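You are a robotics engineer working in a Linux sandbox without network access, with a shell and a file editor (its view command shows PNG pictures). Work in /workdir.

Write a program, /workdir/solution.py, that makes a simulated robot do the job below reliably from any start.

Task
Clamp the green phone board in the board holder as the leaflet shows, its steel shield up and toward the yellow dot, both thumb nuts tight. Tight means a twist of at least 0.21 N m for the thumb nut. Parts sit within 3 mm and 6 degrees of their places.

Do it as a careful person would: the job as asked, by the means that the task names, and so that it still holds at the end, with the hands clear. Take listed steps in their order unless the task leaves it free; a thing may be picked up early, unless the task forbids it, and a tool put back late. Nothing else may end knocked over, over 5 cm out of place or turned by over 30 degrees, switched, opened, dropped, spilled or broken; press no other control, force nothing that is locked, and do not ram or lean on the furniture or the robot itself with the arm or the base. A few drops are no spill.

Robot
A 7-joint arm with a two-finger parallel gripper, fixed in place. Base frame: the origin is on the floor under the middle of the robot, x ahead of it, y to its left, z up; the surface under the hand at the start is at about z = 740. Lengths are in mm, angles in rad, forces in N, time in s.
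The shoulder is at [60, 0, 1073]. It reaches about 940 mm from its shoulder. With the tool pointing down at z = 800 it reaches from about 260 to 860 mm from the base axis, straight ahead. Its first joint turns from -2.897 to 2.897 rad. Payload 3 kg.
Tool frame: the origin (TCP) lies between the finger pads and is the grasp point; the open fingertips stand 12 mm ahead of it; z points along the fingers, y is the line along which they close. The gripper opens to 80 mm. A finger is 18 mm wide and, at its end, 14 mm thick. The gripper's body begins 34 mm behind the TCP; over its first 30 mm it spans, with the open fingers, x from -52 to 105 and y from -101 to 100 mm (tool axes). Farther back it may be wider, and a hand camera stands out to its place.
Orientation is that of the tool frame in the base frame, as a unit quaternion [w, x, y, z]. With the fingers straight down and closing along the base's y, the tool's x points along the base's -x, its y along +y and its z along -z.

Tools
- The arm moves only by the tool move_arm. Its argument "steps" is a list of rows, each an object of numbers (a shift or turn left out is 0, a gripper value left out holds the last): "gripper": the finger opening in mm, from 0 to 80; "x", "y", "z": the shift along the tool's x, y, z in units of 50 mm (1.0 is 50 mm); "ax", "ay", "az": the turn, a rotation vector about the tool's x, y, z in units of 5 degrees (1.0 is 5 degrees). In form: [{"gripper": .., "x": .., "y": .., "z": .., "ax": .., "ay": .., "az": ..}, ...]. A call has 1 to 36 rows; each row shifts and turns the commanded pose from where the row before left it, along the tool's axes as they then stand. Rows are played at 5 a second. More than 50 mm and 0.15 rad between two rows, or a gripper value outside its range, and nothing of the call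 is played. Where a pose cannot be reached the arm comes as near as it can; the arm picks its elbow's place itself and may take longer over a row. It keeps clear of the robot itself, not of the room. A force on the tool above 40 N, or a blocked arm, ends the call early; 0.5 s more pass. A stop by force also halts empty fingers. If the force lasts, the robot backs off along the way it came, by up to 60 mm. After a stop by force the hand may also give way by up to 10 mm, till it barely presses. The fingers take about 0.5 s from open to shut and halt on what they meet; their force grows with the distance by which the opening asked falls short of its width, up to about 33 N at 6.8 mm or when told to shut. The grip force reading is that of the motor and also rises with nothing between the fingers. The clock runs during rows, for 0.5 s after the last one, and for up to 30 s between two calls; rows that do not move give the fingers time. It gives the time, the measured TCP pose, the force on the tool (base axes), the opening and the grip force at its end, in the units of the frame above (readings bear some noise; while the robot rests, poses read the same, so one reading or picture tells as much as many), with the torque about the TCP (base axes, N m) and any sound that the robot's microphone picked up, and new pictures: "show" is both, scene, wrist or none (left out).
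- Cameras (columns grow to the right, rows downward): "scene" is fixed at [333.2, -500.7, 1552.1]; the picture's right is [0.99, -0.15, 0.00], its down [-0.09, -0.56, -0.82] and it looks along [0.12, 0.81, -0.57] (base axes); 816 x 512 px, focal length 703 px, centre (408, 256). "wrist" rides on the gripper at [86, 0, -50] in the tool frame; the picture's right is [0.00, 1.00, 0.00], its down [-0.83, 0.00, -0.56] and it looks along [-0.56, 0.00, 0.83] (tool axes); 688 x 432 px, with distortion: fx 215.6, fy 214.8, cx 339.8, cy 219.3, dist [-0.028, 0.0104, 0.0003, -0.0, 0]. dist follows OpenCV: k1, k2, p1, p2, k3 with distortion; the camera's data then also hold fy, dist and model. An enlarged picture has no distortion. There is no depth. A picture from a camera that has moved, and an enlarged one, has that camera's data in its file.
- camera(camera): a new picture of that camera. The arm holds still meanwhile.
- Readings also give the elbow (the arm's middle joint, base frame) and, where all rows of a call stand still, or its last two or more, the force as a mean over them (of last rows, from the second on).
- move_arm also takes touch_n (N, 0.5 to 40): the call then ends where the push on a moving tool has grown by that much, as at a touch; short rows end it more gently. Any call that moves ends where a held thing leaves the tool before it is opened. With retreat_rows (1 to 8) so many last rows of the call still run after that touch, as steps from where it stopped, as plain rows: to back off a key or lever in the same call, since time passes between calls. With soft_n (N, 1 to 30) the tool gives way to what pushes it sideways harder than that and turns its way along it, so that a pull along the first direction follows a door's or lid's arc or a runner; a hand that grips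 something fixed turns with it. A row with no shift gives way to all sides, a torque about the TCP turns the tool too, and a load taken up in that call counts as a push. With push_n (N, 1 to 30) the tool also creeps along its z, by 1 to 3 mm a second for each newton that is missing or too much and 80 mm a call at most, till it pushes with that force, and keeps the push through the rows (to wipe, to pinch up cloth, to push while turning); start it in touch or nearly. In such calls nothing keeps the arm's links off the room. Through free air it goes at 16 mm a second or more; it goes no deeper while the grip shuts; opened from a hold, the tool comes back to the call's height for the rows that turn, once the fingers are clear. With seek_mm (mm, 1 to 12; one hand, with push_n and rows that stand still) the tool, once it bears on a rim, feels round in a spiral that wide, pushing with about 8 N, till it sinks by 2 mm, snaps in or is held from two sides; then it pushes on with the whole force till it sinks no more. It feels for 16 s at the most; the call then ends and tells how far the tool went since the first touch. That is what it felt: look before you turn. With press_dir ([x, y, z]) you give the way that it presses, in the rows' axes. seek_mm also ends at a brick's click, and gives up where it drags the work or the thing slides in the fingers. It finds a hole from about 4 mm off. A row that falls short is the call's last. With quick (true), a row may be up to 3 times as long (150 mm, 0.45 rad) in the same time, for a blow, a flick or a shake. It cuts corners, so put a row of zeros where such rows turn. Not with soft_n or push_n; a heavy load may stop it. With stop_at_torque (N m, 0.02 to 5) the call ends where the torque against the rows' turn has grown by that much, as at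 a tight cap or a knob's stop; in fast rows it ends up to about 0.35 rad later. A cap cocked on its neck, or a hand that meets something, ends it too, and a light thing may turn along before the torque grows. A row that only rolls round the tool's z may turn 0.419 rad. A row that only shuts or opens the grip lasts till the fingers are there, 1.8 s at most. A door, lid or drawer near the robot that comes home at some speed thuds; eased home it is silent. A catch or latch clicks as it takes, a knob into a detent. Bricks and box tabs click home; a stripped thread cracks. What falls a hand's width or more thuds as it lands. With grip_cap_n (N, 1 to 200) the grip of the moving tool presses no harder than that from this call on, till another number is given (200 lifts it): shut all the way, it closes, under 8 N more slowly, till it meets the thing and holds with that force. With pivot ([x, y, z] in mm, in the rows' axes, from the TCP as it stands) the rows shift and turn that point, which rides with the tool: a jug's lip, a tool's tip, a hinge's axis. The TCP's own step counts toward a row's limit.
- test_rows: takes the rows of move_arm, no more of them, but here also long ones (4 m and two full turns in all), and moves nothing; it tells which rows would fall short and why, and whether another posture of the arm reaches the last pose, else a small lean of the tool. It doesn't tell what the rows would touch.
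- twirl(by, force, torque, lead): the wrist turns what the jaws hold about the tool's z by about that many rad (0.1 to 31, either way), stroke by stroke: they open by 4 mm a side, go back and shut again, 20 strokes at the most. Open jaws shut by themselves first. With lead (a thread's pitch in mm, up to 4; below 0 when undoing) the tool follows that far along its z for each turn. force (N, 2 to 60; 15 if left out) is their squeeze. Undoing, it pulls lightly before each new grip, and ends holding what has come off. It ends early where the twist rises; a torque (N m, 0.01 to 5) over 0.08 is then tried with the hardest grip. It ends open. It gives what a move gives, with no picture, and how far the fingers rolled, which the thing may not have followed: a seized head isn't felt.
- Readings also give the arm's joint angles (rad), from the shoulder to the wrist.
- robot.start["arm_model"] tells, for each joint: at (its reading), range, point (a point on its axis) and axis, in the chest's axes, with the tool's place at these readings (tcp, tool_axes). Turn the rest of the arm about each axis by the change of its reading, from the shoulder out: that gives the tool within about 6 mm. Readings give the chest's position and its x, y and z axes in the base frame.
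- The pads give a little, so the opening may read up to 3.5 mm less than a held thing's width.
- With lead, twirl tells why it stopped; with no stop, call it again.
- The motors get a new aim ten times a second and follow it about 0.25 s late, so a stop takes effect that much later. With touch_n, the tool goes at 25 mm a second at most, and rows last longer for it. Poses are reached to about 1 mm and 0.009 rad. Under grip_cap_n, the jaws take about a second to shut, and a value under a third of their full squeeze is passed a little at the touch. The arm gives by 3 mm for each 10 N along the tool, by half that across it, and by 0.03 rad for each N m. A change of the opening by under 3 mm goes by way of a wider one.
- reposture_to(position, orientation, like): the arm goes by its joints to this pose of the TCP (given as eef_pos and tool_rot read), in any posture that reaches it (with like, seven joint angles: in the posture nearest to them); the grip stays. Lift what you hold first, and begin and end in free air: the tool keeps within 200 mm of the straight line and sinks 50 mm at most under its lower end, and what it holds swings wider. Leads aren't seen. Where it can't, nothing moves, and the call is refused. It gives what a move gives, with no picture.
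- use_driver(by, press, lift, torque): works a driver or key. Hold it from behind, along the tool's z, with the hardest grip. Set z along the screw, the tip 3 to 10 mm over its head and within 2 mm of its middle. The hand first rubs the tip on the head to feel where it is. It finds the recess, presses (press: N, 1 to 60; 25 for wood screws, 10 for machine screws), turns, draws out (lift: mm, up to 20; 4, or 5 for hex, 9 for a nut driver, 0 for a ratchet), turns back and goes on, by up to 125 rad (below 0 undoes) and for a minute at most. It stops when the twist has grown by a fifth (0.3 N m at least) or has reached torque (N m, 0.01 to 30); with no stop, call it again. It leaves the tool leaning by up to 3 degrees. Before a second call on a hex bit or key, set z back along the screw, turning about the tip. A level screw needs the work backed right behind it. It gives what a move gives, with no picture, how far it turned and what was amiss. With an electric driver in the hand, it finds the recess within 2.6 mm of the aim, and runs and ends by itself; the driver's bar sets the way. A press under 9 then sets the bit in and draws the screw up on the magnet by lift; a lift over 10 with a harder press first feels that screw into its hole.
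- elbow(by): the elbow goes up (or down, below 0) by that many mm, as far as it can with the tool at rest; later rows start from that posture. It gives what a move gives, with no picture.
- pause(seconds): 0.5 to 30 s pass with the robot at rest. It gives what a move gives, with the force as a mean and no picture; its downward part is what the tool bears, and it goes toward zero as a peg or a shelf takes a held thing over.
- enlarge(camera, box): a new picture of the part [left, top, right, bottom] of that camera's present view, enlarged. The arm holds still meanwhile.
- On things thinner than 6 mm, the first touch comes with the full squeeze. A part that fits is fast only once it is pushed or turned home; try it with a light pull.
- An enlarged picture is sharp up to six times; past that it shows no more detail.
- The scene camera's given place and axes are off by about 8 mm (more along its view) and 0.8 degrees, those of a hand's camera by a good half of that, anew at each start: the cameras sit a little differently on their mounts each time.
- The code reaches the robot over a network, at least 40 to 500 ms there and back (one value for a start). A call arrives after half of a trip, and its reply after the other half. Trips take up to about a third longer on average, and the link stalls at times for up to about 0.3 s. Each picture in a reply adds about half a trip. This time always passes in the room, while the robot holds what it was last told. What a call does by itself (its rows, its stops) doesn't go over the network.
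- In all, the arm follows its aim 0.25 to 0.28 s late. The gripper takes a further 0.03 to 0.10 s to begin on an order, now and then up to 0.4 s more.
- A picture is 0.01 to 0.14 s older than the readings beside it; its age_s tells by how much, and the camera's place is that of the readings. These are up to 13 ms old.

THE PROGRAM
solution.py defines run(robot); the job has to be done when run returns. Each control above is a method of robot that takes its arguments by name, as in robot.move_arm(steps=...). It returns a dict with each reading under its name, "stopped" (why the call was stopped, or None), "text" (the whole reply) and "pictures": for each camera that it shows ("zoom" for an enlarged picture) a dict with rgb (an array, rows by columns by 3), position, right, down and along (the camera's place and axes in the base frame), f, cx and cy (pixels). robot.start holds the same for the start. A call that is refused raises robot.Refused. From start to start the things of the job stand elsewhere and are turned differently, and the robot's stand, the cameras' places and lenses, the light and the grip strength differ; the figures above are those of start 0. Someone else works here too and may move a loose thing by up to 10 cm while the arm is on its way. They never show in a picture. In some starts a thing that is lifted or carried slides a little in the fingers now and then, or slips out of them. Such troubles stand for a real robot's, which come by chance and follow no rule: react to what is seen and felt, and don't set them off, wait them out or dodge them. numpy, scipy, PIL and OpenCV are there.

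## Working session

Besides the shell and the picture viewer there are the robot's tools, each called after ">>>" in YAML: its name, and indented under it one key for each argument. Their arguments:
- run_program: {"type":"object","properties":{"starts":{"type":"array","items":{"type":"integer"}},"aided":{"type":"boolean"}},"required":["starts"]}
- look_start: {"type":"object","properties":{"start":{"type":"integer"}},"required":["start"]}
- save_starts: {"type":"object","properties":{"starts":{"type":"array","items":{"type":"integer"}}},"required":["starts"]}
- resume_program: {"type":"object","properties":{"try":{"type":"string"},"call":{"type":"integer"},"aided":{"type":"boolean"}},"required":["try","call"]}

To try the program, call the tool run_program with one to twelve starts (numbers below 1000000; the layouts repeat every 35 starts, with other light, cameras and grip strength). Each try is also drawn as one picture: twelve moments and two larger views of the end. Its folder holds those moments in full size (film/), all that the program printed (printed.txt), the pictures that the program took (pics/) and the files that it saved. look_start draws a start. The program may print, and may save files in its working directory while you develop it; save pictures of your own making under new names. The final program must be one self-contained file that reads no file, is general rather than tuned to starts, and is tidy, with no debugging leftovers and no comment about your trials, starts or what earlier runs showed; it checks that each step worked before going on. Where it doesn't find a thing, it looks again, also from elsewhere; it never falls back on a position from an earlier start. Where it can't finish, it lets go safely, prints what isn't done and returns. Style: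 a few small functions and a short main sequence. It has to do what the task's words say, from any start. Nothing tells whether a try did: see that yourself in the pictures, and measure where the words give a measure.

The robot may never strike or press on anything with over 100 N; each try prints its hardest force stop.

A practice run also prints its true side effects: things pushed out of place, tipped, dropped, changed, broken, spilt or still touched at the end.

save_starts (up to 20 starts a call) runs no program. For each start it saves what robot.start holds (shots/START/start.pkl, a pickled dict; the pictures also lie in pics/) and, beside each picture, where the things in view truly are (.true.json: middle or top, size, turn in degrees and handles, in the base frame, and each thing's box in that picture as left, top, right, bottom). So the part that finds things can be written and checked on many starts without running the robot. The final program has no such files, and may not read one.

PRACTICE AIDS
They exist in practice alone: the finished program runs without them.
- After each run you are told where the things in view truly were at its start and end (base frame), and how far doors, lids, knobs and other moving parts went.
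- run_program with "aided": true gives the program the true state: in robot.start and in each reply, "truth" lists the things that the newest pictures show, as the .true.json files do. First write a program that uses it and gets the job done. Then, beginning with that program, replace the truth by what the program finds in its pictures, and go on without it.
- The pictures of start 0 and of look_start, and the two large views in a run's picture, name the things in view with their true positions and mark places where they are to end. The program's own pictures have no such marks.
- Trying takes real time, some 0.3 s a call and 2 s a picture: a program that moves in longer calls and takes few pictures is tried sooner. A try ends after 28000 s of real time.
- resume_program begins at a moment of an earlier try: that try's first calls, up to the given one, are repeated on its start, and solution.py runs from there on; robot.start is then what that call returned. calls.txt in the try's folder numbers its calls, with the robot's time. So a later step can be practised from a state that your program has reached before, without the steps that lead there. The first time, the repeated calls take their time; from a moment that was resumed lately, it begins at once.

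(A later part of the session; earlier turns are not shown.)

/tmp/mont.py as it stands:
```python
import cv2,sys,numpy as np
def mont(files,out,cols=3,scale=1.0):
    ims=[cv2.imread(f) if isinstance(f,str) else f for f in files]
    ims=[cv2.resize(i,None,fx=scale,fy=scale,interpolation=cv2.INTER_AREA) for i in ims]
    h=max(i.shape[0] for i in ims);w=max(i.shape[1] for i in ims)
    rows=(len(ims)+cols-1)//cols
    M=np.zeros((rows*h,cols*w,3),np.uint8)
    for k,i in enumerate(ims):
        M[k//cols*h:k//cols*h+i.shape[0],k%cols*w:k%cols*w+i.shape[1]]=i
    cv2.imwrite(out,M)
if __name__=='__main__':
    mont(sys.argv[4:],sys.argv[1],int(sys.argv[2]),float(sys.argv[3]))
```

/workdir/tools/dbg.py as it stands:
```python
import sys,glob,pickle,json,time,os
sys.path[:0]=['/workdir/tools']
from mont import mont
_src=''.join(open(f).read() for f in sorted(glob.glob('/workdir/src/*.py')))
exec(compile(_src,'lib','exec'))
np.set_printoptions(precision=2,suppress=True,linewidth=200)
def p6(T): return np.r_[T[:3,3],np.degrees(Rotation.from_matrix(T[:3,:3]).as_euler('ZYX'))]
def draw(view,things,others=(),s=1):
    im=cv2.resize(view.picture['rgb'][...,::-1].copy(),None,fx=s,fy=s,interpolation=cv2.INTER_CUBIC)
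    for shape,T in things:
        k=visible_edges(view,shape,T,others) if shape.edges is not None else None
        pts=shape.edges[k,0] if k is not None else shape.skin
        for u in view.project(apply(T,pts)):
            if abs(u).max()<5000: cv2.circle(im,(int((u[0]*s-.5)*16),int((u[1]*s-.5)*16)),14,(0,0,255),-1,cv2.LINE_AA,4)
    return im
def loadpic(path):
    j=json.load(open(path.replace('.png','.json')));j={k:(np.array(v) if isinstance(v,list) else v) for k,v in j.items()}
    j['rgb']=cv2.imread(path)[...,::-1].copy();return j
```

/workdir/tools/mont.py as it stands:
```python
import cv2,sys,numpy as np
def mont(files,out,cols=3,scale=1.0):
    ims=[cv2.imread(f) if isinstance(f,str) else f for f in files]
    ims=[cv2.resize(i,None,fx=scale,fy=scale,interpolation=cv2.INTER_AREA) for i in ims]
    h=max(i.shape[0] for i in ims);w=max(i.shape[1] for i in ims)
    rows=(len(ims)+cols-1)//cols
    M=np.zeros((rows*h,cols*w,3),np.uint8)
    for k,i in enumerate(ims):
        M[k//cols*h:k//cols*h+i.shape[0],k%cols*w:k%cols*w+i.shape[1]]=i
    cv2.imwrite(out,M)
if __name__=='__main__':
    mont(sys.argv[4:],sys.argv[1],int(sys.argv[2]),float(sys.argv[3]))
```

>>> run_program:
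  starts: [1,5,7,10,16,18,19,13]
  aided: true

```text
start 1: the program ran to its end; ended at 77 s after 45 calls; force stops 0; side effects: none; picture: runs/006_start1/film.png
truly, at the start (base frame, mm): jaw block middle [379.0, 591.0, 749.0], turned -69.0 degrees; clamp bar middle [436.0, 657.0, 744.0], turned 14.0 degrees; jaw block middle [697.0, 348.0, 749.0], turned -118.0 degrees; clamp bar middle [544.0, 339.0, 744.0], turned 140.0 degrees; green phone board middle [362.0, 473.0, 750.0], turned -49.0 degrees; thumb nut middle [622.0, 442.0, 747.0], turned 43.0 degrees; thumb nut middle [434.0, 511.0, 747.0], turned -19.0 degrees
truly, at the end (base frame, mm): jaw block middle [379.0, 591.0, 749.0], turned -69.0 degrees; clamp bar middle [436.0, 657.0, 744.0], turned 14.0 degrees; jaw block middle [697.0, 348.0, 749.0], turned -118.0 degrees; clamp bar middle [544.0, 339.0, 744.0], turned 140.0 degrees; green phone board middle [362.0, 473.0, 750.0], turned -49.0 degrees; thumb nut middle [622.0, 442.0, 747.0], turned 43.0 degrees; thumb nut middle [434.0, 511.0, 747.0], turned -19.0 degrees; board holder leaflet middle [697.0, 727.0, 873.0], turned -32.0 degrees
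-1.0 True -1.754374772602469
[1.026, 0.716, -0.302, 1.504, 0.246, 0.958, 0.829] 2.3567721610910293
0.2 True -0.6500617434396916
[1.073, 0.648, -0.257, 1.66, -0.199, 0.819, -0.016] 2.1842587907105453
1.2 True 0.23580340990040227
[1.026, 0.909, -0.059, 1.173, -0.347, 1.309, -0.902] 0.8168277537160276
2.2 True 1.3820505883592338
[0.733, 0.789, 0.164, 1.332, -0.288, 1.299, -2.039] 2.0676153673487634
3.2 True 2.416884171307375
[0.468, 0.602, 0.403, 1.719, -0.3, 0.878, -3.021] 1.204882395954216

start 5: the program ran to its end; ended at 65 s after 39 calls; force stops 0; side effects: none; picture: runs/006_start5/film.png
truly, at the start (base frame, mm): jaw block middle [499.0, 696.0, 749.0], turned 132.0 degrees; clamp bar middle [302.0, 574.0, 744.0], turned 65.0 degrees; jaw block middle [604.0, 399.0, 749.0], turned -114.0 degrees; clamp bar middle [500.0, 318.0, 744.0], turned 15.0 degrees; green phone board middle [449.0, 417.0, 750.0], turned -55.0 degrees; thumb nut middle [383.0, 668.0, 747.0], turned -58.0 degrees; thumb nut middle [268.0, 669.0, 747.0], turned -159.0 degrees
truly, at the end (base frame, mm): jaw block middle [499.0, 696.0, 749.0], turned 132.0 degrees; clamp bar middle [302.0, 574.0, 744.0], turned 65.0 degrees; jaw block middle [604.0, 399.0, 749.0], turned -114.0 degrees; clamp bar middle [500.0, 318.0, 744.0], turned 15.0 degrees; green phone board middle [449.0, 417.0, 750.0], turned -55.0 degrees; thumb nut middle [383.0, 668.0, 747.0], turned -58.0 degrees; thumb nut middle [268.0, 669.0, 747.0], turned -159.0 degrees; board holder leaflet middle [710.0, 741.0, 873.0], turned -42.0 degrees
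-1.0 True -1.7544894601327403
[1.098, 0.709, -0.234, 1.501, 0.182, 0.953, 0.866] 1.2520433923435
0.2 True -0.6498138151550723
[1.136, 0.651, -0.187, 1.639, -0.251, 0.829, 0.016] 1.4664337428435281
1.2 True 0.23641774294067064
[1.114, 0.923, 0.0, 1.147, -0.396, 1.335, -0.89] 1.3171515500554933
2.2 True 1.3821668074444382
[0.789, 0.801, 0.253, 1.325, -0.351, 1.306, -2.009] 0.36018506899658076
3.2 True 2.4168752227015613
[0.525, 0.637, 0.489, 1.691, -0.367, 0.908, -2.981] 1.0086075831058974

start 7: the program ran to its end; ended at 90 s after 45 calls; force stops 0; side effects: none; picture: runs/006_start7/film.png
truly, at the start (base frame, mm): jaw block middle [416.0, 692.0, 749.0], turned 99.0 degrees; clamp bar middle [309.0, 567.0, 744.0], turned -175.0 degrees; jaw block middle [518.0, 321.0, 749.0], turned 139.0 degrees; clamp bar middle [682.0, 448.0, 744.0], turned 162.0 degrees; green phone board middle [450.0, 444.0, 752.0], turned -33.0 degrees; thumb nut middle [267.0, 525.0, 747.0], turned -114.0 degrees; thumb nut middle [567.0, 561.0, 747.0], turned -125.0 degrees
truly, at the end (base frame, mm): jaw block middle [416.0, 692.0, 749.0], turned 99.0 degrees; clamp bar middle [309.0, 567.0, 744.0], turned -175.0 degrees; jaw block middle [518.0, 321.0, 749.0], turned 139.0 degrees; clamp bar middle [682.0, 448.0, 744.0], turned 162.0 degrees; green phone board middle [450.0, 444.0, 752.0], turned -33.0 degrees; thumb nut middle [267.0, 525.0, 747.0], turned -114.0 degrees; thumb nut middle [567.0, 561.0, 747.0], turned -125.0 degrees
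-1.0 True -1.754291194903911
[0.998, 0.691, -0.169, 1.52, 0.14, 0.944, 0.89] 0.5612693822070791
0.2 True -0.6502424611192099
[1.016, 0.635, -0.101, 1.653, -0.33, 0.834, 0.058] 0.9324919848473793
1.2 True 0.23535594930860082
[1.011, 0.908, 0.077, 1.173, -0.447, 1.333, -0.859] 1.4579649138270059
2.2 True 1.3819659131432847
[0.696, 0.803, 0.321, 1.337, -0.407, 1.318, -1.988] 0.5273947077168996
3.2 True 2.416890695087397
[0.403, 0.646, 0.567, 1.716, -0.422, 0.904, -2.948] 0.23948414340848356

start 10: the program ran to its end; ended at 69 s after 39 calls; force stops 0; side effects: none; picture: runs/006_start10/film.png
truly, at the start (base frame, mm): jaw block middle [672.0, 439.0, 749.0], turned 36.0 degrees; clamp bar middle [794.0, 425.0, 744.0], turned -15.0 degrees; jaw block middle [848.0, 106.0, 749.0], turned -115.0 degrees; clamp bar middle [731.0, 153.0, 744.0], turned 22.0 degrees; green phone board middle [598.0, 302.0, 755.0], turned -78.0 degrees; thumb nut middle [829.0, 280.0, 747.0], turned 175.0 degrees; thumb nut middle [637.0, 122.0, 747.0], turned 45.0 degrees
truly, at the end (base frame, mm): jaw block middle [672.0, 439.0, 749.0], turned 36.0 degrees; clamp bar middle [794.0, 425.0, 744.0], turned -15.0 degrees; jaw block middle [848.0, 106.0, 749.0], turned -115.0 degrees; clamp bar middle [731.0, 153.0, 744.0], turned 22.0 degrees; green phone board middle [598.0, 302.0, 755.0], turned -78.0 degrees; thumb nut middle [829.0, 280.0, 747.0], turned 175.0 degrees; thumb nut middle [637.0, 122.0, 747.0], turned 45.0 degrees; board holder leaflet middle [1021.0, 334.0, 873.0], turned -91.0 degrees
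-1.0 True -1.756054078108189
[0.602, 0.859, -0.318, 1.251, 0.272, 1.08, 0.843] 2.0000377770797457
0.2 True -0.6464380874922151
[0.642, 0.78, -0.253, 1.433, -0.157, 0.902, -0.056] 1.2803875042506607
1.2 False 0.24483516931690907
[0.62, 1.192, -0.093, 0.667, -0.302, 1.525, -0.99] 0.8917568550831376
2.2 True 1.383755273297119
[0.358, 0.97, 0.154, 1.007, -0.291, 1.433, -2.075] 0.5952392202673559
3.2 True 2.4167535445248776
[0.11, 0.731, 0.387, 1.501, -0.311, 0.974, -3.032] 0.5056105768956218

start 16: the program ran to its end; ended at 57 s after 33 calls; force stops 0; side effects: none; picture: runs/006_start16/film.png
truly, at the start (base frame, mm): jaw block middle [431.0, 679.0, 749.0], turned 178.0 degrees; clamp bar middle [639.0, 628.0, 744.0], turned 157.0 degrees; jaw block middle [687.0, 436.0, 749.0], turned -5.0 degrees; clamp bar middle [756.0, 353.0, 744.0], turned 14.0 degrees; green phone board middle [437.0, 426.0, 755.0], turned -20.0 degrees; thumb nut middle [514.0, 525.0, 747.0], turned 14.0 degrees; thumb nut middle [657.0, 366.0, 747.0], turned 147.0 degrees
truly, at the end (base frame, mm): jaw block middle [431.0, 679.0, 749.0], turned 178.0 degrees; clamp bar middle [639.0, 628.0, 744.0], turned 157.0 degrees; green phone board middle [437.0, 426.0, 755.0], turned -20.0 degrees; thumb nut middle [514.0, 525.0, 747.0], turned 14.0 degrees; thumb nut middle [657.0, 366.0, 747.0], turned 147.0 degrees; board holder leaflet middle [788.0, 715.0, 873.0], turned -51.0 degrees
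-1.0 True -1.7570851945280106
[0.777, 0.967, 0.037, 1.012, -0.033, 1.166, 0.977] 2.5253310429181117
0.2 True -0.6442201521787116
[0.812, 0.86, 0.077, 1.25, -0.419, 1.018, 0.056] 1.1913657124811203
1.2 False 0.25041942814942564
the arm did not get to its pose (None)
[0.906, 1.304, 0.133, 0.447, -0.41, 1.559, -0.721] 22.30759570299837
2.2 False 1.3848051238020016
[0.763, 1.241, 0.305, 0.529, -0.442, 1.653, -2.101] 1.6094340391466653
3.2 True 2.4166737638348392
[0.415, 0.876, 0.583, 1.333, -0.503, 1.073, -2.957] 1.3638768333387752

start 18: the program ran to its end; ended at 94 s after 45 calls; force stops 0; side effects: none; picture: runs/006_start18/film.png
truly, at the start (base frame, mm): jaw block middle [458.0, 491.0, 749.0], turned 53.0 degrees; clamp bar middle [555.0, 575.0, 744.0], turned 133.0 degrees; jaw block middle [709.0, 386.0, 749.0], turned 158.0 degrees; clamp bar middle [554.0, 398.0, 744.0], turned -15.0 degrees; green phone board middle [418.0, 363.0, 752.0], turned -48.0 degrees; thumb nut middle [389.0, 608.0, 747.0], turned -180.0 degrees; thumb nut middle [289.0, 509.0, 747.0], turned 4.0 degrees
truly, at the end (base frame, mm): jaw block middle [458.0, 491.0, 749.0], turned 53.0 degrees; clamp bar middle [555.0, 575.0, 744.0], turned 133.0 degrees; jaw block middle [709.0, 386.0, 749.0], turned 158.0 degrees; clamp bar middle [554.0, 398.0, 744.0], turned -15.0 degrees; green phone board middle [418.0, 363.0, 752.0], turned -48.0 degrees; thumb nut middle [389.0, 608.0, 747.0], turned -180.0 degrees; thumb nut middle [289.0, 509.0, 747.0], turned 4.0 degrees; board holder leaflet middle [774.0, 646.0, 873.0], turned -47.0 degrees
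-1.0 True -1.7544934262533394
[0.661, 0.703, 0.159, 1.496, -0.127, 0.951, 1.035] 1.3571099840688543
0.2 True -0.6498052424926799
[0.675, 0.661, 0.213, 1.613, -0.553, 0.908, 0.175] 1.1345934846310737
1.2 True 0.23643899432063487
[0.785, 0.951, 0.326, 1.134, -0.651, 1.401, -0.784] 1.0013915074637847
2.2 True 1.3821708270573438
[0.464, 0.873, 0.559, 1.302, -0.581, 1.379, -1.913] 0.5491519417666993
3.2 True 2.416874913313512
[0.14, 0.766, 0.819, 1.677, -0.651, 0.991, -2.829] 0.6872893968025637

start 19: the program ran to its end; ended at 84 s after 45 calls; force stops 0; side effects: none; picture: runs/006_start19/film.png
truly, at the start (base frame, mm): jaw block middle [324.0, 587.0, 749.0], turned 13.0 degrees; clamp bar middle [296.0, 486.0, 744.0], turned -133.0 degrees; jaw block middle [661.0, 470.0, 749.0], turned -160.0 degrees; clamp bar middle [717.0, 361.0, 744.0], turned -86.0 degrees; green phone board middle [379.0, 441.0, 754.0], turned -76.0 degrees; thumb nut middle [419.0, 713.0, 747.0], turned -24.0 degrees; thumb nut middle [563.0, 231.0, 747.0], turned 119.0 degrees
truly, at the end (base frame, mm): jaw block middle [324.0, 587.0, 749.0], turned 13.0 degrees; clamp bar middle [296.0, 486.0, 744.0], turned -133.0 degrees; jaw block middle [661.0, 470.0, 749.0], turned -160.0 degrees; clamp bar middle [717.0, 361.0, 744.0], turned -86.0 degrees; green phone board middle [379.0, 441.0, 754.0], turned -76.0 degrees; thumb nut middle [419.0, 713.0, 747.0], turned -24.0 degrees; thumb nut middle [563.0, 231.0, 747.0], turned 119.0 degrees
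-1.0 True -1.754994404031407
[0.78, 0.719, 0.03, 1.456, -0.021, 0.969, 0.981] 4.43178999500201
0.2 True -0.6487230299635316
[0.792, 0.686, 0.089, 1.56, -0.457, 0.899, 0.11] 1.4924427402730118
1.2 True 0.23912685779796572
[0.881, 1.005, 0.218, 1.014, -0.569, 1.424, -0.845] 1.7463312526221422
2.2 True 1.382678845761646
[0.56, 0.885, 0.456, 1.23, -0.51, 1.389, -1.953] 1.809653187951885
3.2 True 2.4168358720211227
[0.241, 0.752, 0.719, 1.63, -0.574, 0.979, -2.883] 1.6346834486223376

start 13: the program ran to its end; ended at 90 s after 45 calls; force stops 0; side effects: none; picture: runs/006_start13/film.png
truly, at the start (base frame, mm): jaw block middle [470.0, 744.0, 749.0], turned -62.0 degrees; clamp bar middle [399.0, 546.0, 744.0], turned -23.0 degrees; jaw block middle [671.0, 323.0, 749.0], turned -60.0 degrees; clamp bar middle [431.0, 362.0, 744.0], turned 125.0 degrees; green phone board middle [516.0, 430.0, 751.0], turned -44.0 degrees; thumb nut middle [312.0, 563.0, 747.0], turned 126.0 degrees; thumb nut middle [678.0, 464.0, 747.0], turned -53.0 degrees
truly, at the end (base frame, mm): jaw block middle [470.0, 744.0, 749.0], turned -62.0 degrees; clamp bar middle [399.0, 546.0, 744.0], turned -23.0 degrees; clamp bar middle [431.0, 362.0, 744.0], turned 125.0 degrees; green phone board middle [516.0, 430.0, 751.0], turned -44.0 degrees; thumb nut middle [312.0, 563.0, 747.0], turned 126.0 degrees; thumb nut middle [678.0, 464.0, 747.0], turned -53.0 degrees
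-1.0 True -1.7571768219686197
[0.89, 1.012, -0.187, 0.949, 0.169, 1.197, 0.908] 4.2374541041416105
0.2 True -0.6440233202037895
[0.948, 0.874, -0.14, 1.237, -0.222, 0.998, -0.038] 0.9335364857079367
1.2 False 0.2509170762656754
the arm did not get to its pose (None)
[0.949, 1.299, -0.089, 0.452, -0.197, 1.536, -0.749] 24.876712921456825
2.2 False 1.384898532333878
[0.831, 1.276, 0.058, 0.445, -0.223, 1.67, -2.152] 2.8339735866269273
3.2 True 2.416666689919216
[0.585, 0.82, 0.319, 1.326, -0.271, 1.035, -3.074] 1.4217596722399326
```

```bash
cd /workdir; cat > /tmp/t3.py <<'EOF'
exec(open('tools/dbg.py').read())
a=[];b=[]
for i in (1,5,7,10,16,18,19,13):
    D=pickle.load(open(f'runs/006_start{i}/log.pkl','rb'))
    a+=[l['pic']['rgb'][...,::-1] for l in D['log'] if l['tag']=='survey']
    if i in (1,7,16,18,19): b+=[l['pic']['rgb'][...,::-1] for l in D['log'] if 'green' in l['tag']]
mont(a,'view/a.png',3,0.95);mont(b,'view/b.png',4,0.7)
EOF
python /tmp/t3.py
```

```text
(no output)
```

View /workdir/view/a.png

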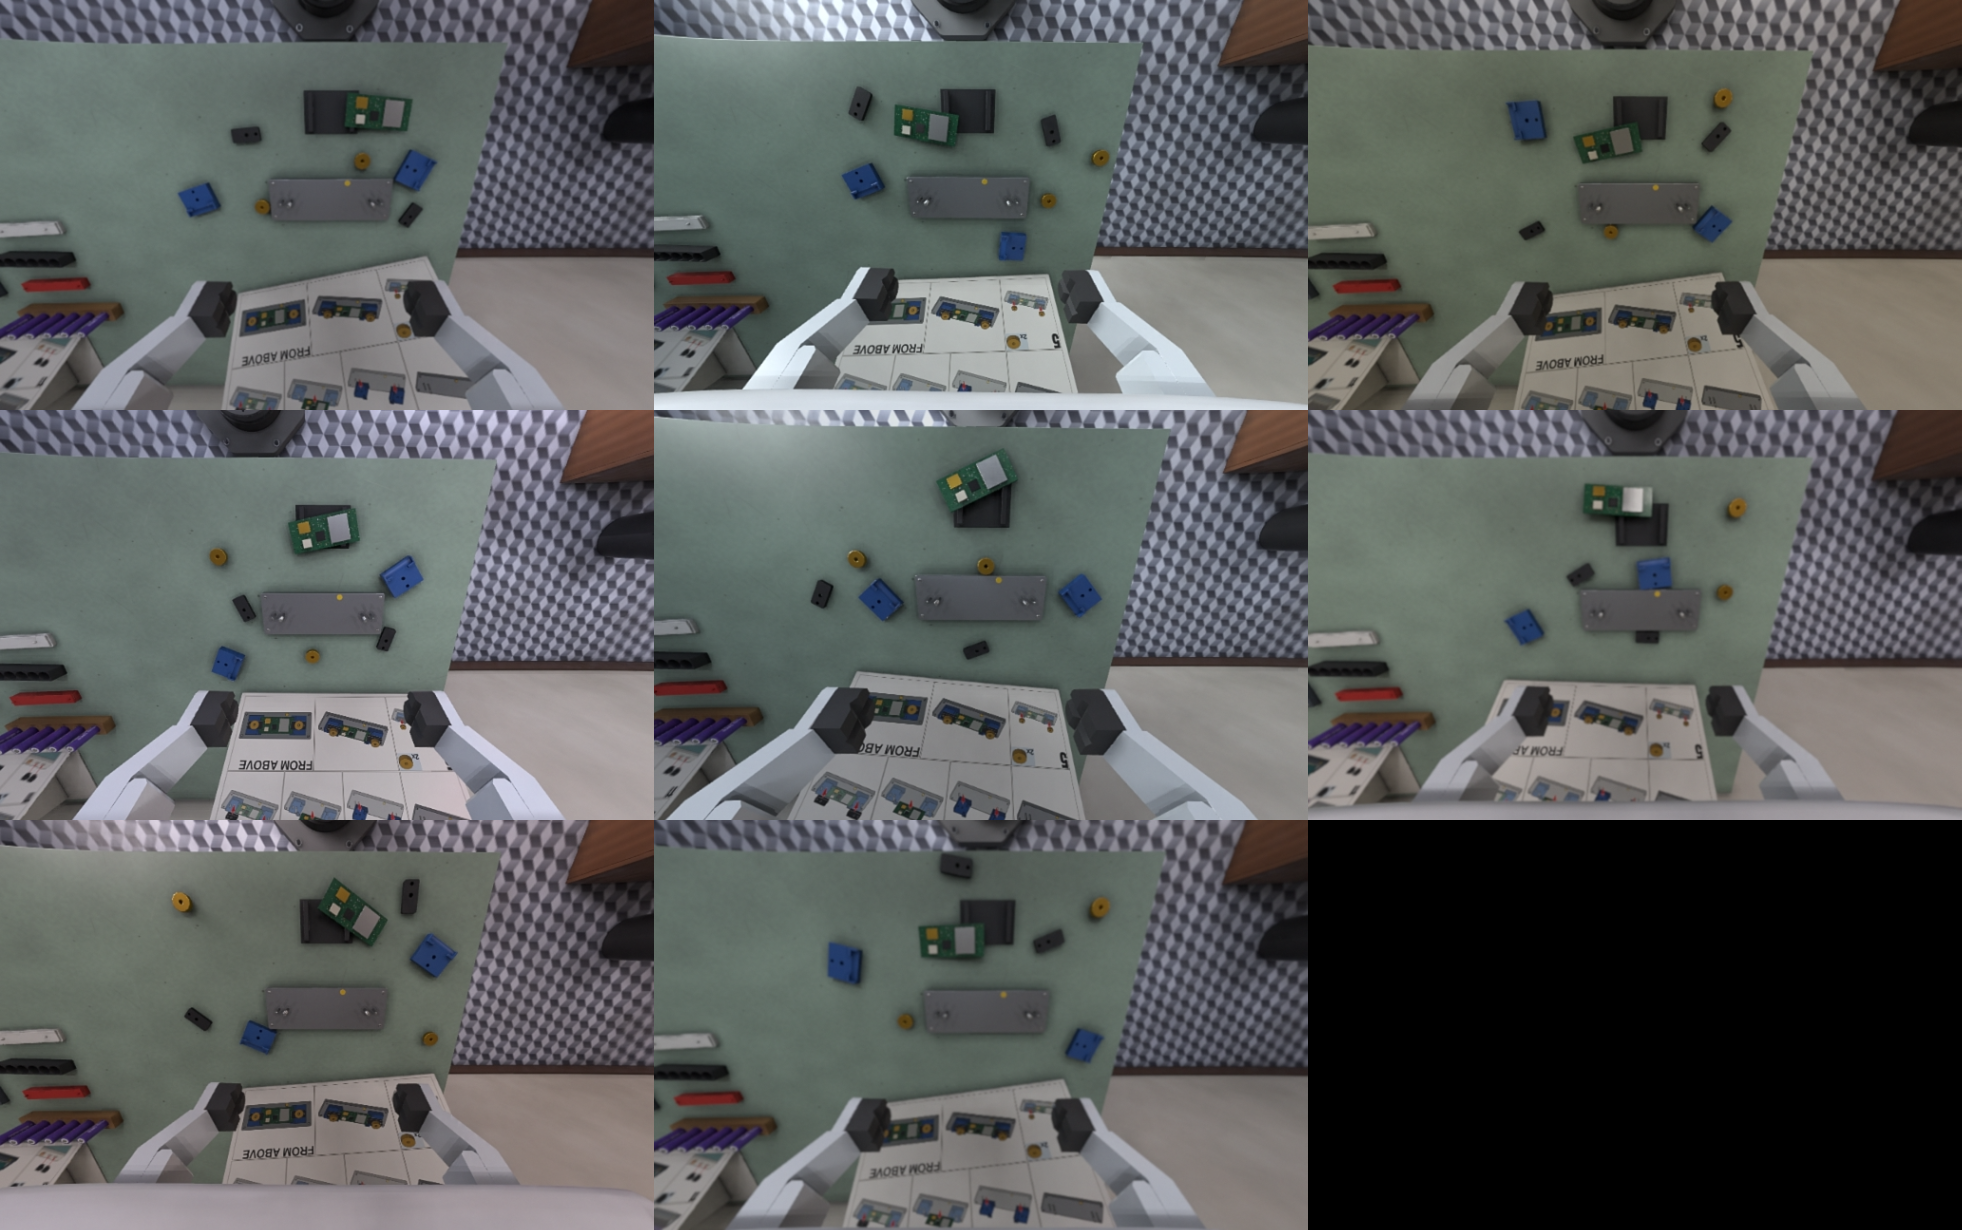

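View /workdir/view/b.png

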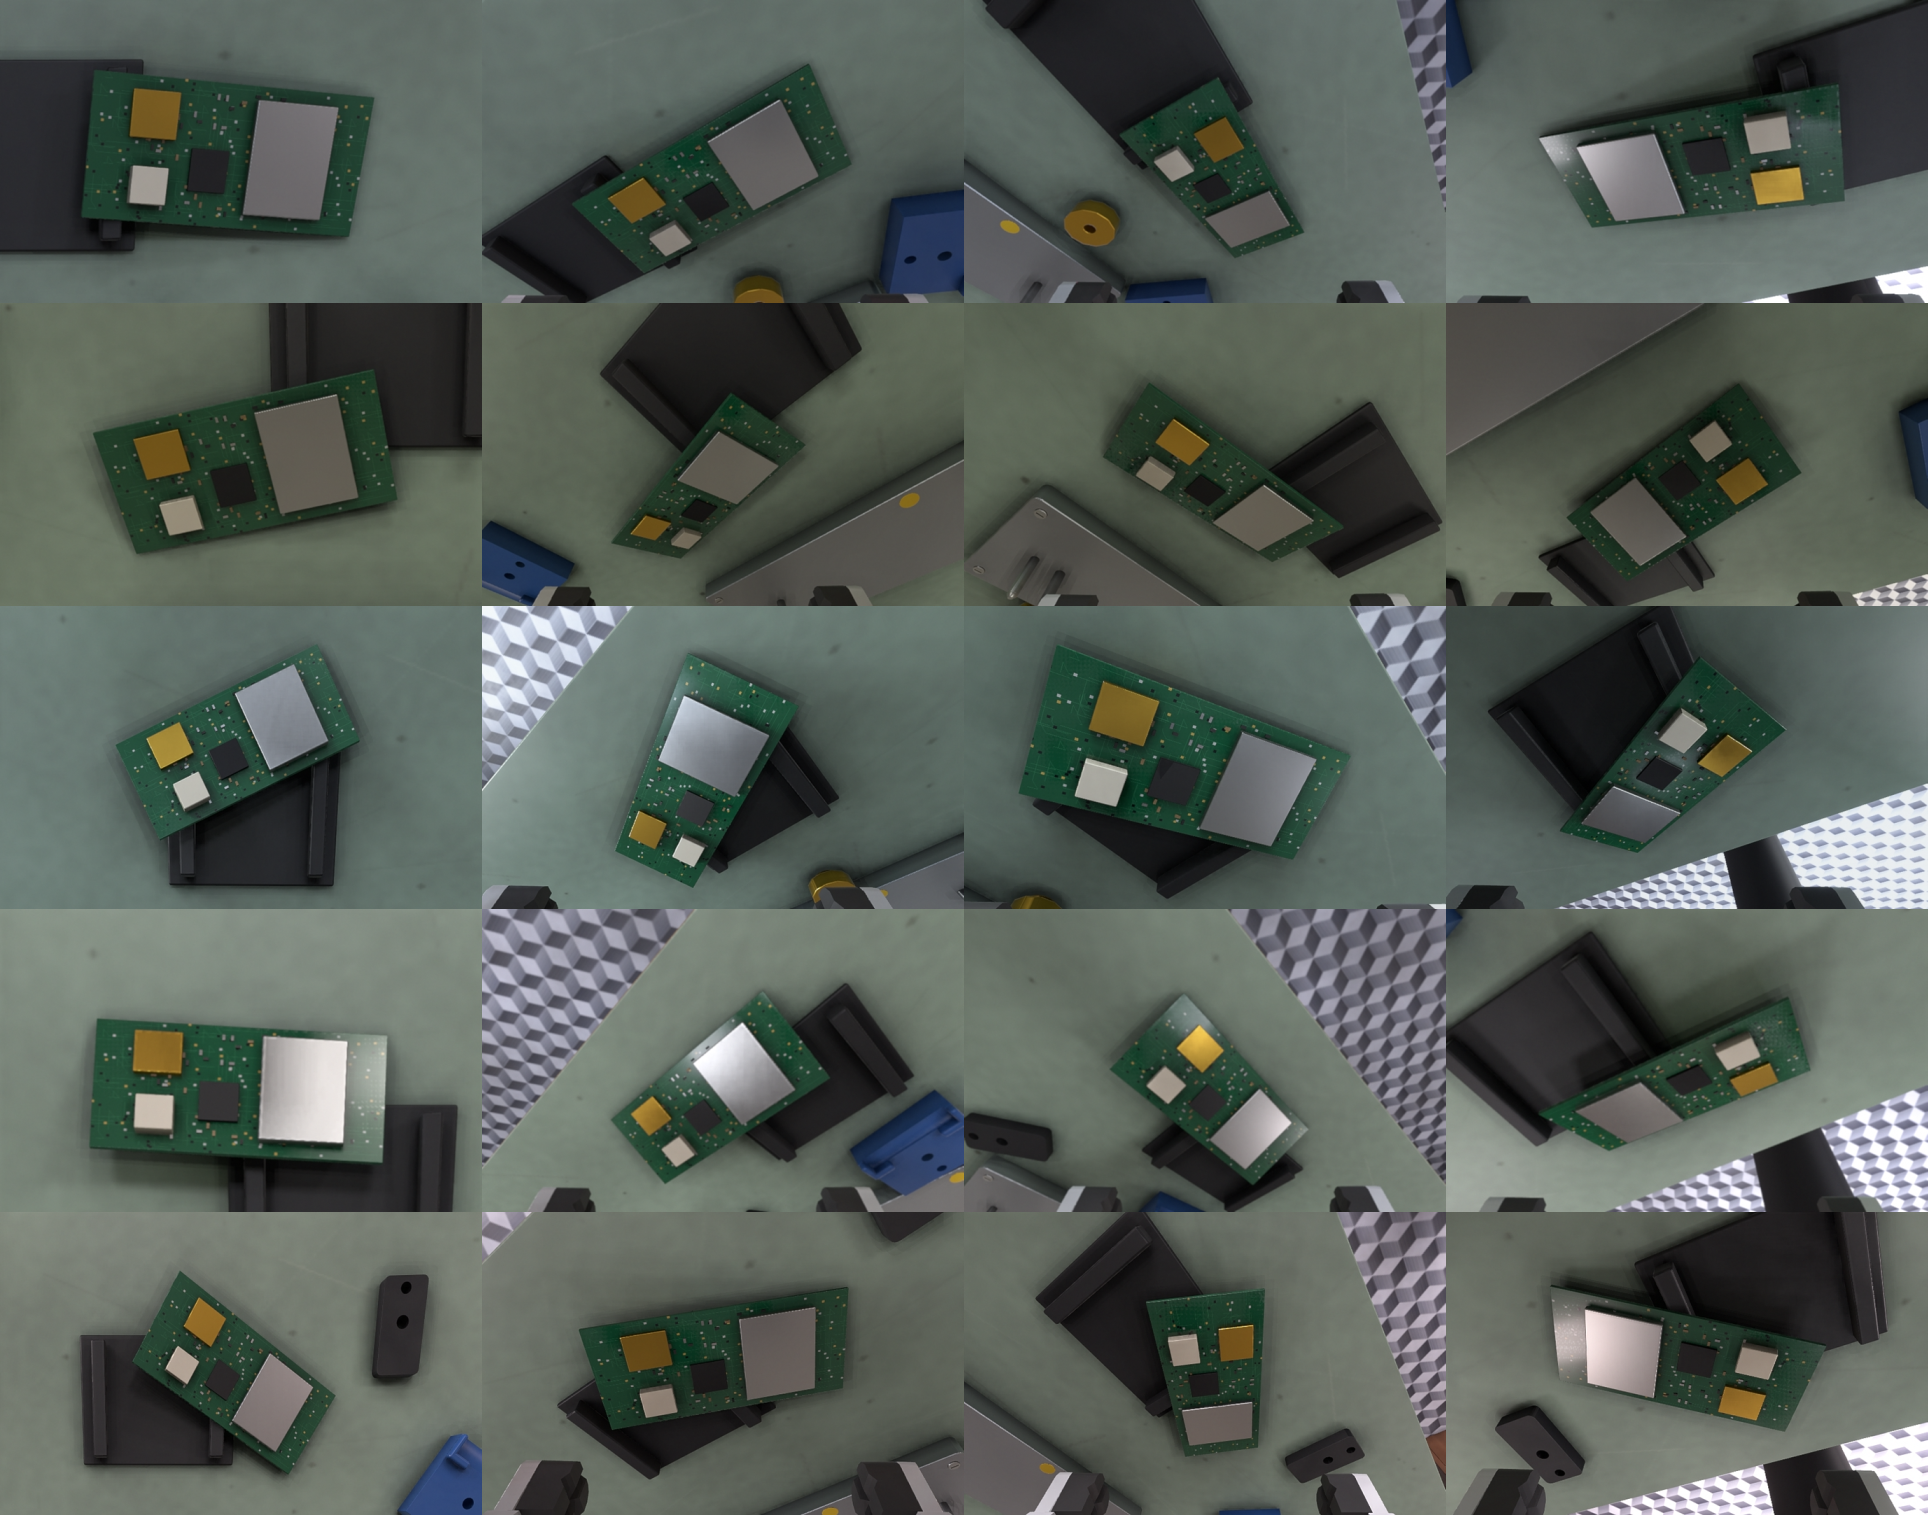

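```bash
cd /workdir; ls; ls src tools runs; cat src/a_geom.py src/b_view.py src/c_shape.py
```

```text
pics
runs
shots
solution.py
src
start0
tools
view
runs:
001_start0
003_start0
004_start0
005_start0
006_start1
006_start10
006_start13
006_start16
006_start18
006_start19
006_start5
006_start7

src:
a_geom.py
b_view.py
c_shape.py
d_fit.py
e_arm.py

tools:
ba0.py
dbg.py
mont.py
mot.py
rect0.py
import functools
import itertools
from typing import NamedTuple

import cv2
import numpy as np
from scipy.spatial.transform import Rotation

TABLE_Z = 740.0
SHOULDER = np.array([60.0, 0.0, 1073.0])


# ---------------------------------------------------------------- poses (4 x 4, mm)

def pose(shift=(0, 0, 0), turn=(0, 0, 0)):
    T = np.eye(4)
    T[:3, :3] = Rotation.from_rotvec(turn).as_matrix()
    T[:3, 3] = shift
    return T


def flat(x=0.0, y=0.0, z=0.0, yaw=0.0):
    return pose((x, y, z), (0, 0, yaw))


def inv(T):
    return np.linalg.inv(T)


def apply(T, points):
    return np.asarray(points) @ T[:3, :3].T + T[:3, 3]


def turn_of(T):
    return Rotation.from_matrix(T[:3, :3]).as_rotvec()


def yaw_of(T):
    return np.arctan2(T[1, 0], T[0, 0])


def tilt_of(T):
    return np.arccos(np.clip(T[2, 2], -1, 1))


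def apart(A, B):
    return np.linalg.norm(A[:3, 3] - B[:3, 3])


def raised(T, height):
    return flat(z=height) @ T


def unit(v):
    return v / np.maximum(np.linalg.norm(v, axis=-1, keepdims=True), 1e-9)


CAMERA_IN_TOOL = pose((86.2, 0, -51.6), (0, -0.597, 0)) @ flat(yaw=np.pi / 2)


# ---------------------------------------------------------------- pictures

class View:
    """A picture with its camera; mount corrects the camera's reported pose."""

    def __init__(self, picture, mount=np.eye(4), opening=80):
        self.picture, self.mount, self.opening = picture, mount, opening
        self.reported = np.eye(4)
        axes = np.column_stack([picture["right"], picture["down"], picture["along"]])
        self.reported[:3, :3] = Rotation.from_matrix(axes).as_matrix()
        self.reported[:3, 3] = picture["position"]
        self.image = np.log(picture["rgb"].astype(np.float32) + 16)
        self.size = np.array(self.image.shape[1::-1])

    @property
    def camera(self):
        return self.reported @ self.mount

    def project(self, points):
        p = self.picture
        local = apply(inv(self.camera), points)
        x, y = np.moveaxis(local[..., :2] / np.maximum(local[..., 2:], 1e-3), -1, 0)
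        k1, k2, p1, p2, k3 = p.get("dist", np.zeros(5))
        r2 = np.minimum(x * x + y * y, 9)
        radial = 1 + r2 * (k1 + r2 * (k2 + r2 * k3))
        x, y = x * radial + 2 * p1 * x * y + p2 * (r2 + 2 * x * x), y * radial + 2 * p2 * x * y + p1 * (r2 + 2 * y * y)
        return np.stack([p["f"] * x + p["cx"], p.get("fy", p["f"]) * y + p["cy"]], -1)

    def shows(self, pixels, margin=0):
        return np.all((pixels > margin) & (pixels < self.size - margin), -1)

    def sample(self, pixels):
        at = np.clip(pixels - 0.5, -10, 10000).astype(np.float32)
        return cv2.remap(self.image, at[..., 0], at[..., 1], cv2.INTER_LINEAR, borderMode=cv2.BORDER_REPLICATE)


class TopMap:
    """A picture redrawn as seen from above at one height, sorted by colour against the table's."""

    def __init__(self, view, middle, half, z, step):
        self.z, self.step, self.corner = z, step, np.asarray(middle[:2]) - half
        ticks = np.arange(0, 2 * half, step)
        self.points = np.stack(np.broadcast_arrays(*np.meshgrid(ticks, ticks), 0), -1) + [*self.corner, z]
        pixels = view.project(self.points)
        self.seen = view.shows(pixels)
        r, g, b = np.moveaxis(view.sample(pixels), -1, 0)
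        greenish = self.seen & (r - g < -0.04) & (r - g > -0.45) & (b - g < 0.03) & (b - g > -0.4)
        table = [np.median(c[greenish]) if greenish.any() else 0 for c in (r - g, b - g, g)]
        red, blue, light = r - g - table[0], b - g - table[1], g - table[2]
        colours = {
            "table": (np.hypot(red, blue) < 0.1) & (light > -0.7),
            "blue": (blue > 0.36) & (blue - red > 0.42),
            "brass": (blue < -0.3) & (red > 0.1),
            "green": (red < -0.22) & (blue < 0.1),
            "grey": (red > 0.04) & (blue > 0.02) & (red + blue > 0.17) & (abs(red - blue) < 0.25),
            "black": (light < -0.45) & (red > 0.0) & (blue > 0.0) & (abs(red - blue) < 0.25)}
        self.masks = {name: (mask & self.seen).astype(np.float32) for name, mask in colours.items()}
        self.light = light

    def at(self, mask, points):
        cell = np.clip(np.round((points[..., :2] - self.corner) / self.step).astype(int), 0, len(mask) - 1)
        return mask[cell[..., 1], cell[..., 0]]

    def share(self, mask, size, yaw, ring=0.0):
        """For each place, how much of a rectangle there (or of a ring round it) the mask covers."""
        reach = int((np.hypot(*size) / 2 + 1.5 * ring) / self.step) + 1
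        x, y = np.meshgrid(*2 * [np.arange(-reach, reach + 1) * self.step])
        c, s = np.cos(yaw), np.sin(yaw)
        beyond = np.maximum(abs(c * x + s * y) - size[0] / 2, abs(c * y - s * x) - size[1] / 2)
        kernel = ((beyond > ring / 3) & (beyond < ring) if ring else beyond < 0).astype(np.float32)
        return cv2.filter2D(mask, -1, kernel / kernel.sum(), borderType=cv2.BORDER_CONSTANT)

    def rectangles(self, inside, outside, size, count, turns=24):
        """The best matches of a rectangle, as (score, pose)."""
        yaws = np.arange(turns) * np.pi / turns
        scores = np.array([self.share(inside, size, a) * self.share(outside, size, a, 9 + self.step) for a in yaws])
        best, found = scores.max(0), []
        for _ in range(count):
            row, col = np.unravel_index(best.argmax(), best.shape)
            found.append((best[row, col], flat(*self.points[row, col], yaws[scores[:, row, col].argmax()])))
            best[np.linalg.norm(self.points - self.points[row, col], axis=-1) < 0.9 * min(size)] = -1
        return found


# ---------------------------------------------------------------- shapes

def box(x0, x1, y0, y1, z0, z1):
    return np.array([(x0, y0), (x1, y0), (x1, y1), (x0, y1)], float), z0, z1


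def polygon(x, y, radius, sides, z0, z1):
    a = (np.arange(sides) + 0.5) * 2 * np.pi / sides
    return np.column_stack([x + radius * np.cos(a), y + radius * np.sin(a)]), z0, z1


class Shape:
    """Upright convex prisms. Those in `drawn`, and the level circles, give the edges sought in pictures."""

    def __init__(self, drawn=(), plain=(), circles=(), spacing=1.5, rounding=0.5):
        self.faces = [self.planes(*prism) for prism in (*drawn, *plain)]
        edges = [self.prism_edges(*prism, spacing, rounding) for prism in drawn]
        edges += [self.circle_edges(*circle) for circle in circles]
        self.edges = np.concatenate(edges) if edges else None
        self.on_circle = np.concatenate([np.full(len(e), k >= len(drawn)) for k, e in enumerate(edges)] or [[]])
        self.skin = np.concatenate([self.prism_edges(*prism, np.ptp(prism[0]) ** 0.5 / 2, 0)[:, 0] for prism in (*drawn, *plain)])
        self.low, self.high = self.skin.min(0), self.skin.max(0)
        self.size = self.high - self.low
        self.corners = np.array(list(itertools.product(*zip(self.low, self.high))))

    @staticmethod
    def planes(outline, z0, z1):
        along = unit(np.roll(outline, -1, 0) - outline)
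        normals = np.column_stack([along[:, 1], -along[:, 0], 0 * along[:, 0]])
        return np.vstack([normals, (0, 0, 1), (0, 0, -1)]), np.r_[(normals[:, :2] * outline).sum(1), z1, -z0]

    @classmethod
    def prism_edges(cls, outline, z0, z1, spacing, rounding):
        """Rows of (point, direction, normal of one face, normal of the other)."""
        normals, rows = cls.planes(outline, z0, z1)[0], []
        for k, (a, b) in enumerate(zip(outline, np.roll(outline, -1, 0))):
            lines = [((*a, z1), (*b, z1), normals[-2]), ((*a, z0), (*b, z0), normals[-1])]
            if rounding < 1:
                lines.append(((*a, z0), (*a, z1), normals[(k - 1) % len(outline)]))
            for start, end, other in lines:
                span = np.subtract(end, start)
                length = np.linalg.norm(span)
                rows += [(start + span * s / length, span / length, normals[k], other)
                         for s in np.linspace(rounding, length - rounding, int(length / spacing) + 2)]
        return np.array(rows)

    @staticmethod
    def circle_edges(x, y, z, radius):
        angles = np.arange(28) * 2 * np.pi / 28
        return np.array([((x + radius * c, y + radius * s, z), (-s, c, 0), (0, 0, 1), (0, 0, 1))
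                         for c, s in zip(np.cos(angles), np.sin(angles))])

    def distance(self, points):
        return np.min([(points @ normals.T - offsets).max(-1) for normals, offsets in self.faces], 0)

    def hides(self, points, eye, grown):
        hidden = np.zeros(len(points), bool)
        for normals, offsets in self.faces:
            rate = (eye - points) @ normals.T
            cross = (offsets + grown - points @ normals.T) / np.where(abs(rate) < 1e-9, 1e-9, rate)
            enter, leave = np.where(rate < 0, cross, 0).max(1), np.where(rate < 0, 1, cross).min(1)
            hidden |= np.maximum(enter, 0) < np.minimum(leave, 1)
        return hidden


class Thing(NamedTuple):
    shape: Shape
    T: np.ndarray


def gap(a, b):
    """The room between two things, below zero where they overlap."""
    a_in_b = inv(b.T) @ a.T
    corners = apply(a_in_b, a.shape.corners)
    coarse = np.maximum(corners.min(0) - b.shape.high, b.shape.low - corners.max(0)).max()
    if coarse > 20:
        return coarse
    return min(b.shape.distance(apply(a_in_b, a.shape.skin)).min(), a.shape.distance(apply(inv(a_in_b), b.shape.skin)).min())


@functools.cache
def hand_shape(opening):
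    w = opening / 2
    fingers = [box(-x, x, *sorted((side * (w + y0), side * (w + y1))), z0, z1) for side in (-1, 1) for x, y0, y1, z0, z1 in
               ((9, 0, 14.7, -6, 12), (9.5, 7, 21, -15, -6), (10.5, 10, 26, -34, -15))]
    body = [box(-28, 28, -102, 102, -130, -34), box(-53, -28, -16, 16, -85, -42), box(-50, 50, -50, 50, -260, -100)]
    return Shape(plain=fingers + body), Shape(plain=fingers + body + [box(28, 106, -14, 14, -95, -35)])


BASE_HEIGHT, STUD_X, PIN_X, STUD_HEIGHT = 12.0, 72.0, 88.0, 34.0
DOT = (-30.0, -32.3, 0.0)
BASE = Shape([box(-111.3, 111.3, -39.6, 39.6, -BASE_HEIGHT, 0)],
             [polygon(side * x, 0, r, 6, 0, h) for side in (-1, 1) for x, r, h in ((STUD_X, 3.3, STUD_HEIGHT), (PIN_X, 2.8, 24))],
             [(*DOT, 5.0)] + [(x, y, 0.1, 3.0) for x in (-104, 104) for y in (-32, 32)], spacing=3, rounding=4)
BLOCK = Shape([box(-14.5, 25, -28.8, 28.8, 0, 14), box(-25, -14.5, -28.8, 28.8, 0, 12.4)],
              [box(x0, x1, *sorted((side * y, side * 28.8)), 12.4, 18) for side in (-1, 1) for x0, x1, y in ((-25, -14.5, 25.5), (-14.5, -10, 15))],
              [(2, 0, 14, 3.35), (18, 0, 14, 2.85)])
BOARD = Shape([box(-55, 55, -25, 25, 0, 1.6), box(-41, -9, -20, 20, 1.6, 4.1), box(-0.5, 14.5, -2, 13, 1.6, 2.8),
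               box(24, 38, 6, 19, 1.6, 6), box(22, 40, -20, -4, 1.6, 3.6)], spacing=2.5)
BAR = Shape([box(-24, 24, -12, 12, 0, 8)], [], [(2, 0, 8, 3.35), (18, 0, 8, 2.85)], rounding=3)
NUT = Shape([polygon(0, 0, 14, 12, 4, 14)], [polygon(0, 0, 6, 6, 0, 4)], [(0, 0, 14, 3.2)], rounding=0.9)
```

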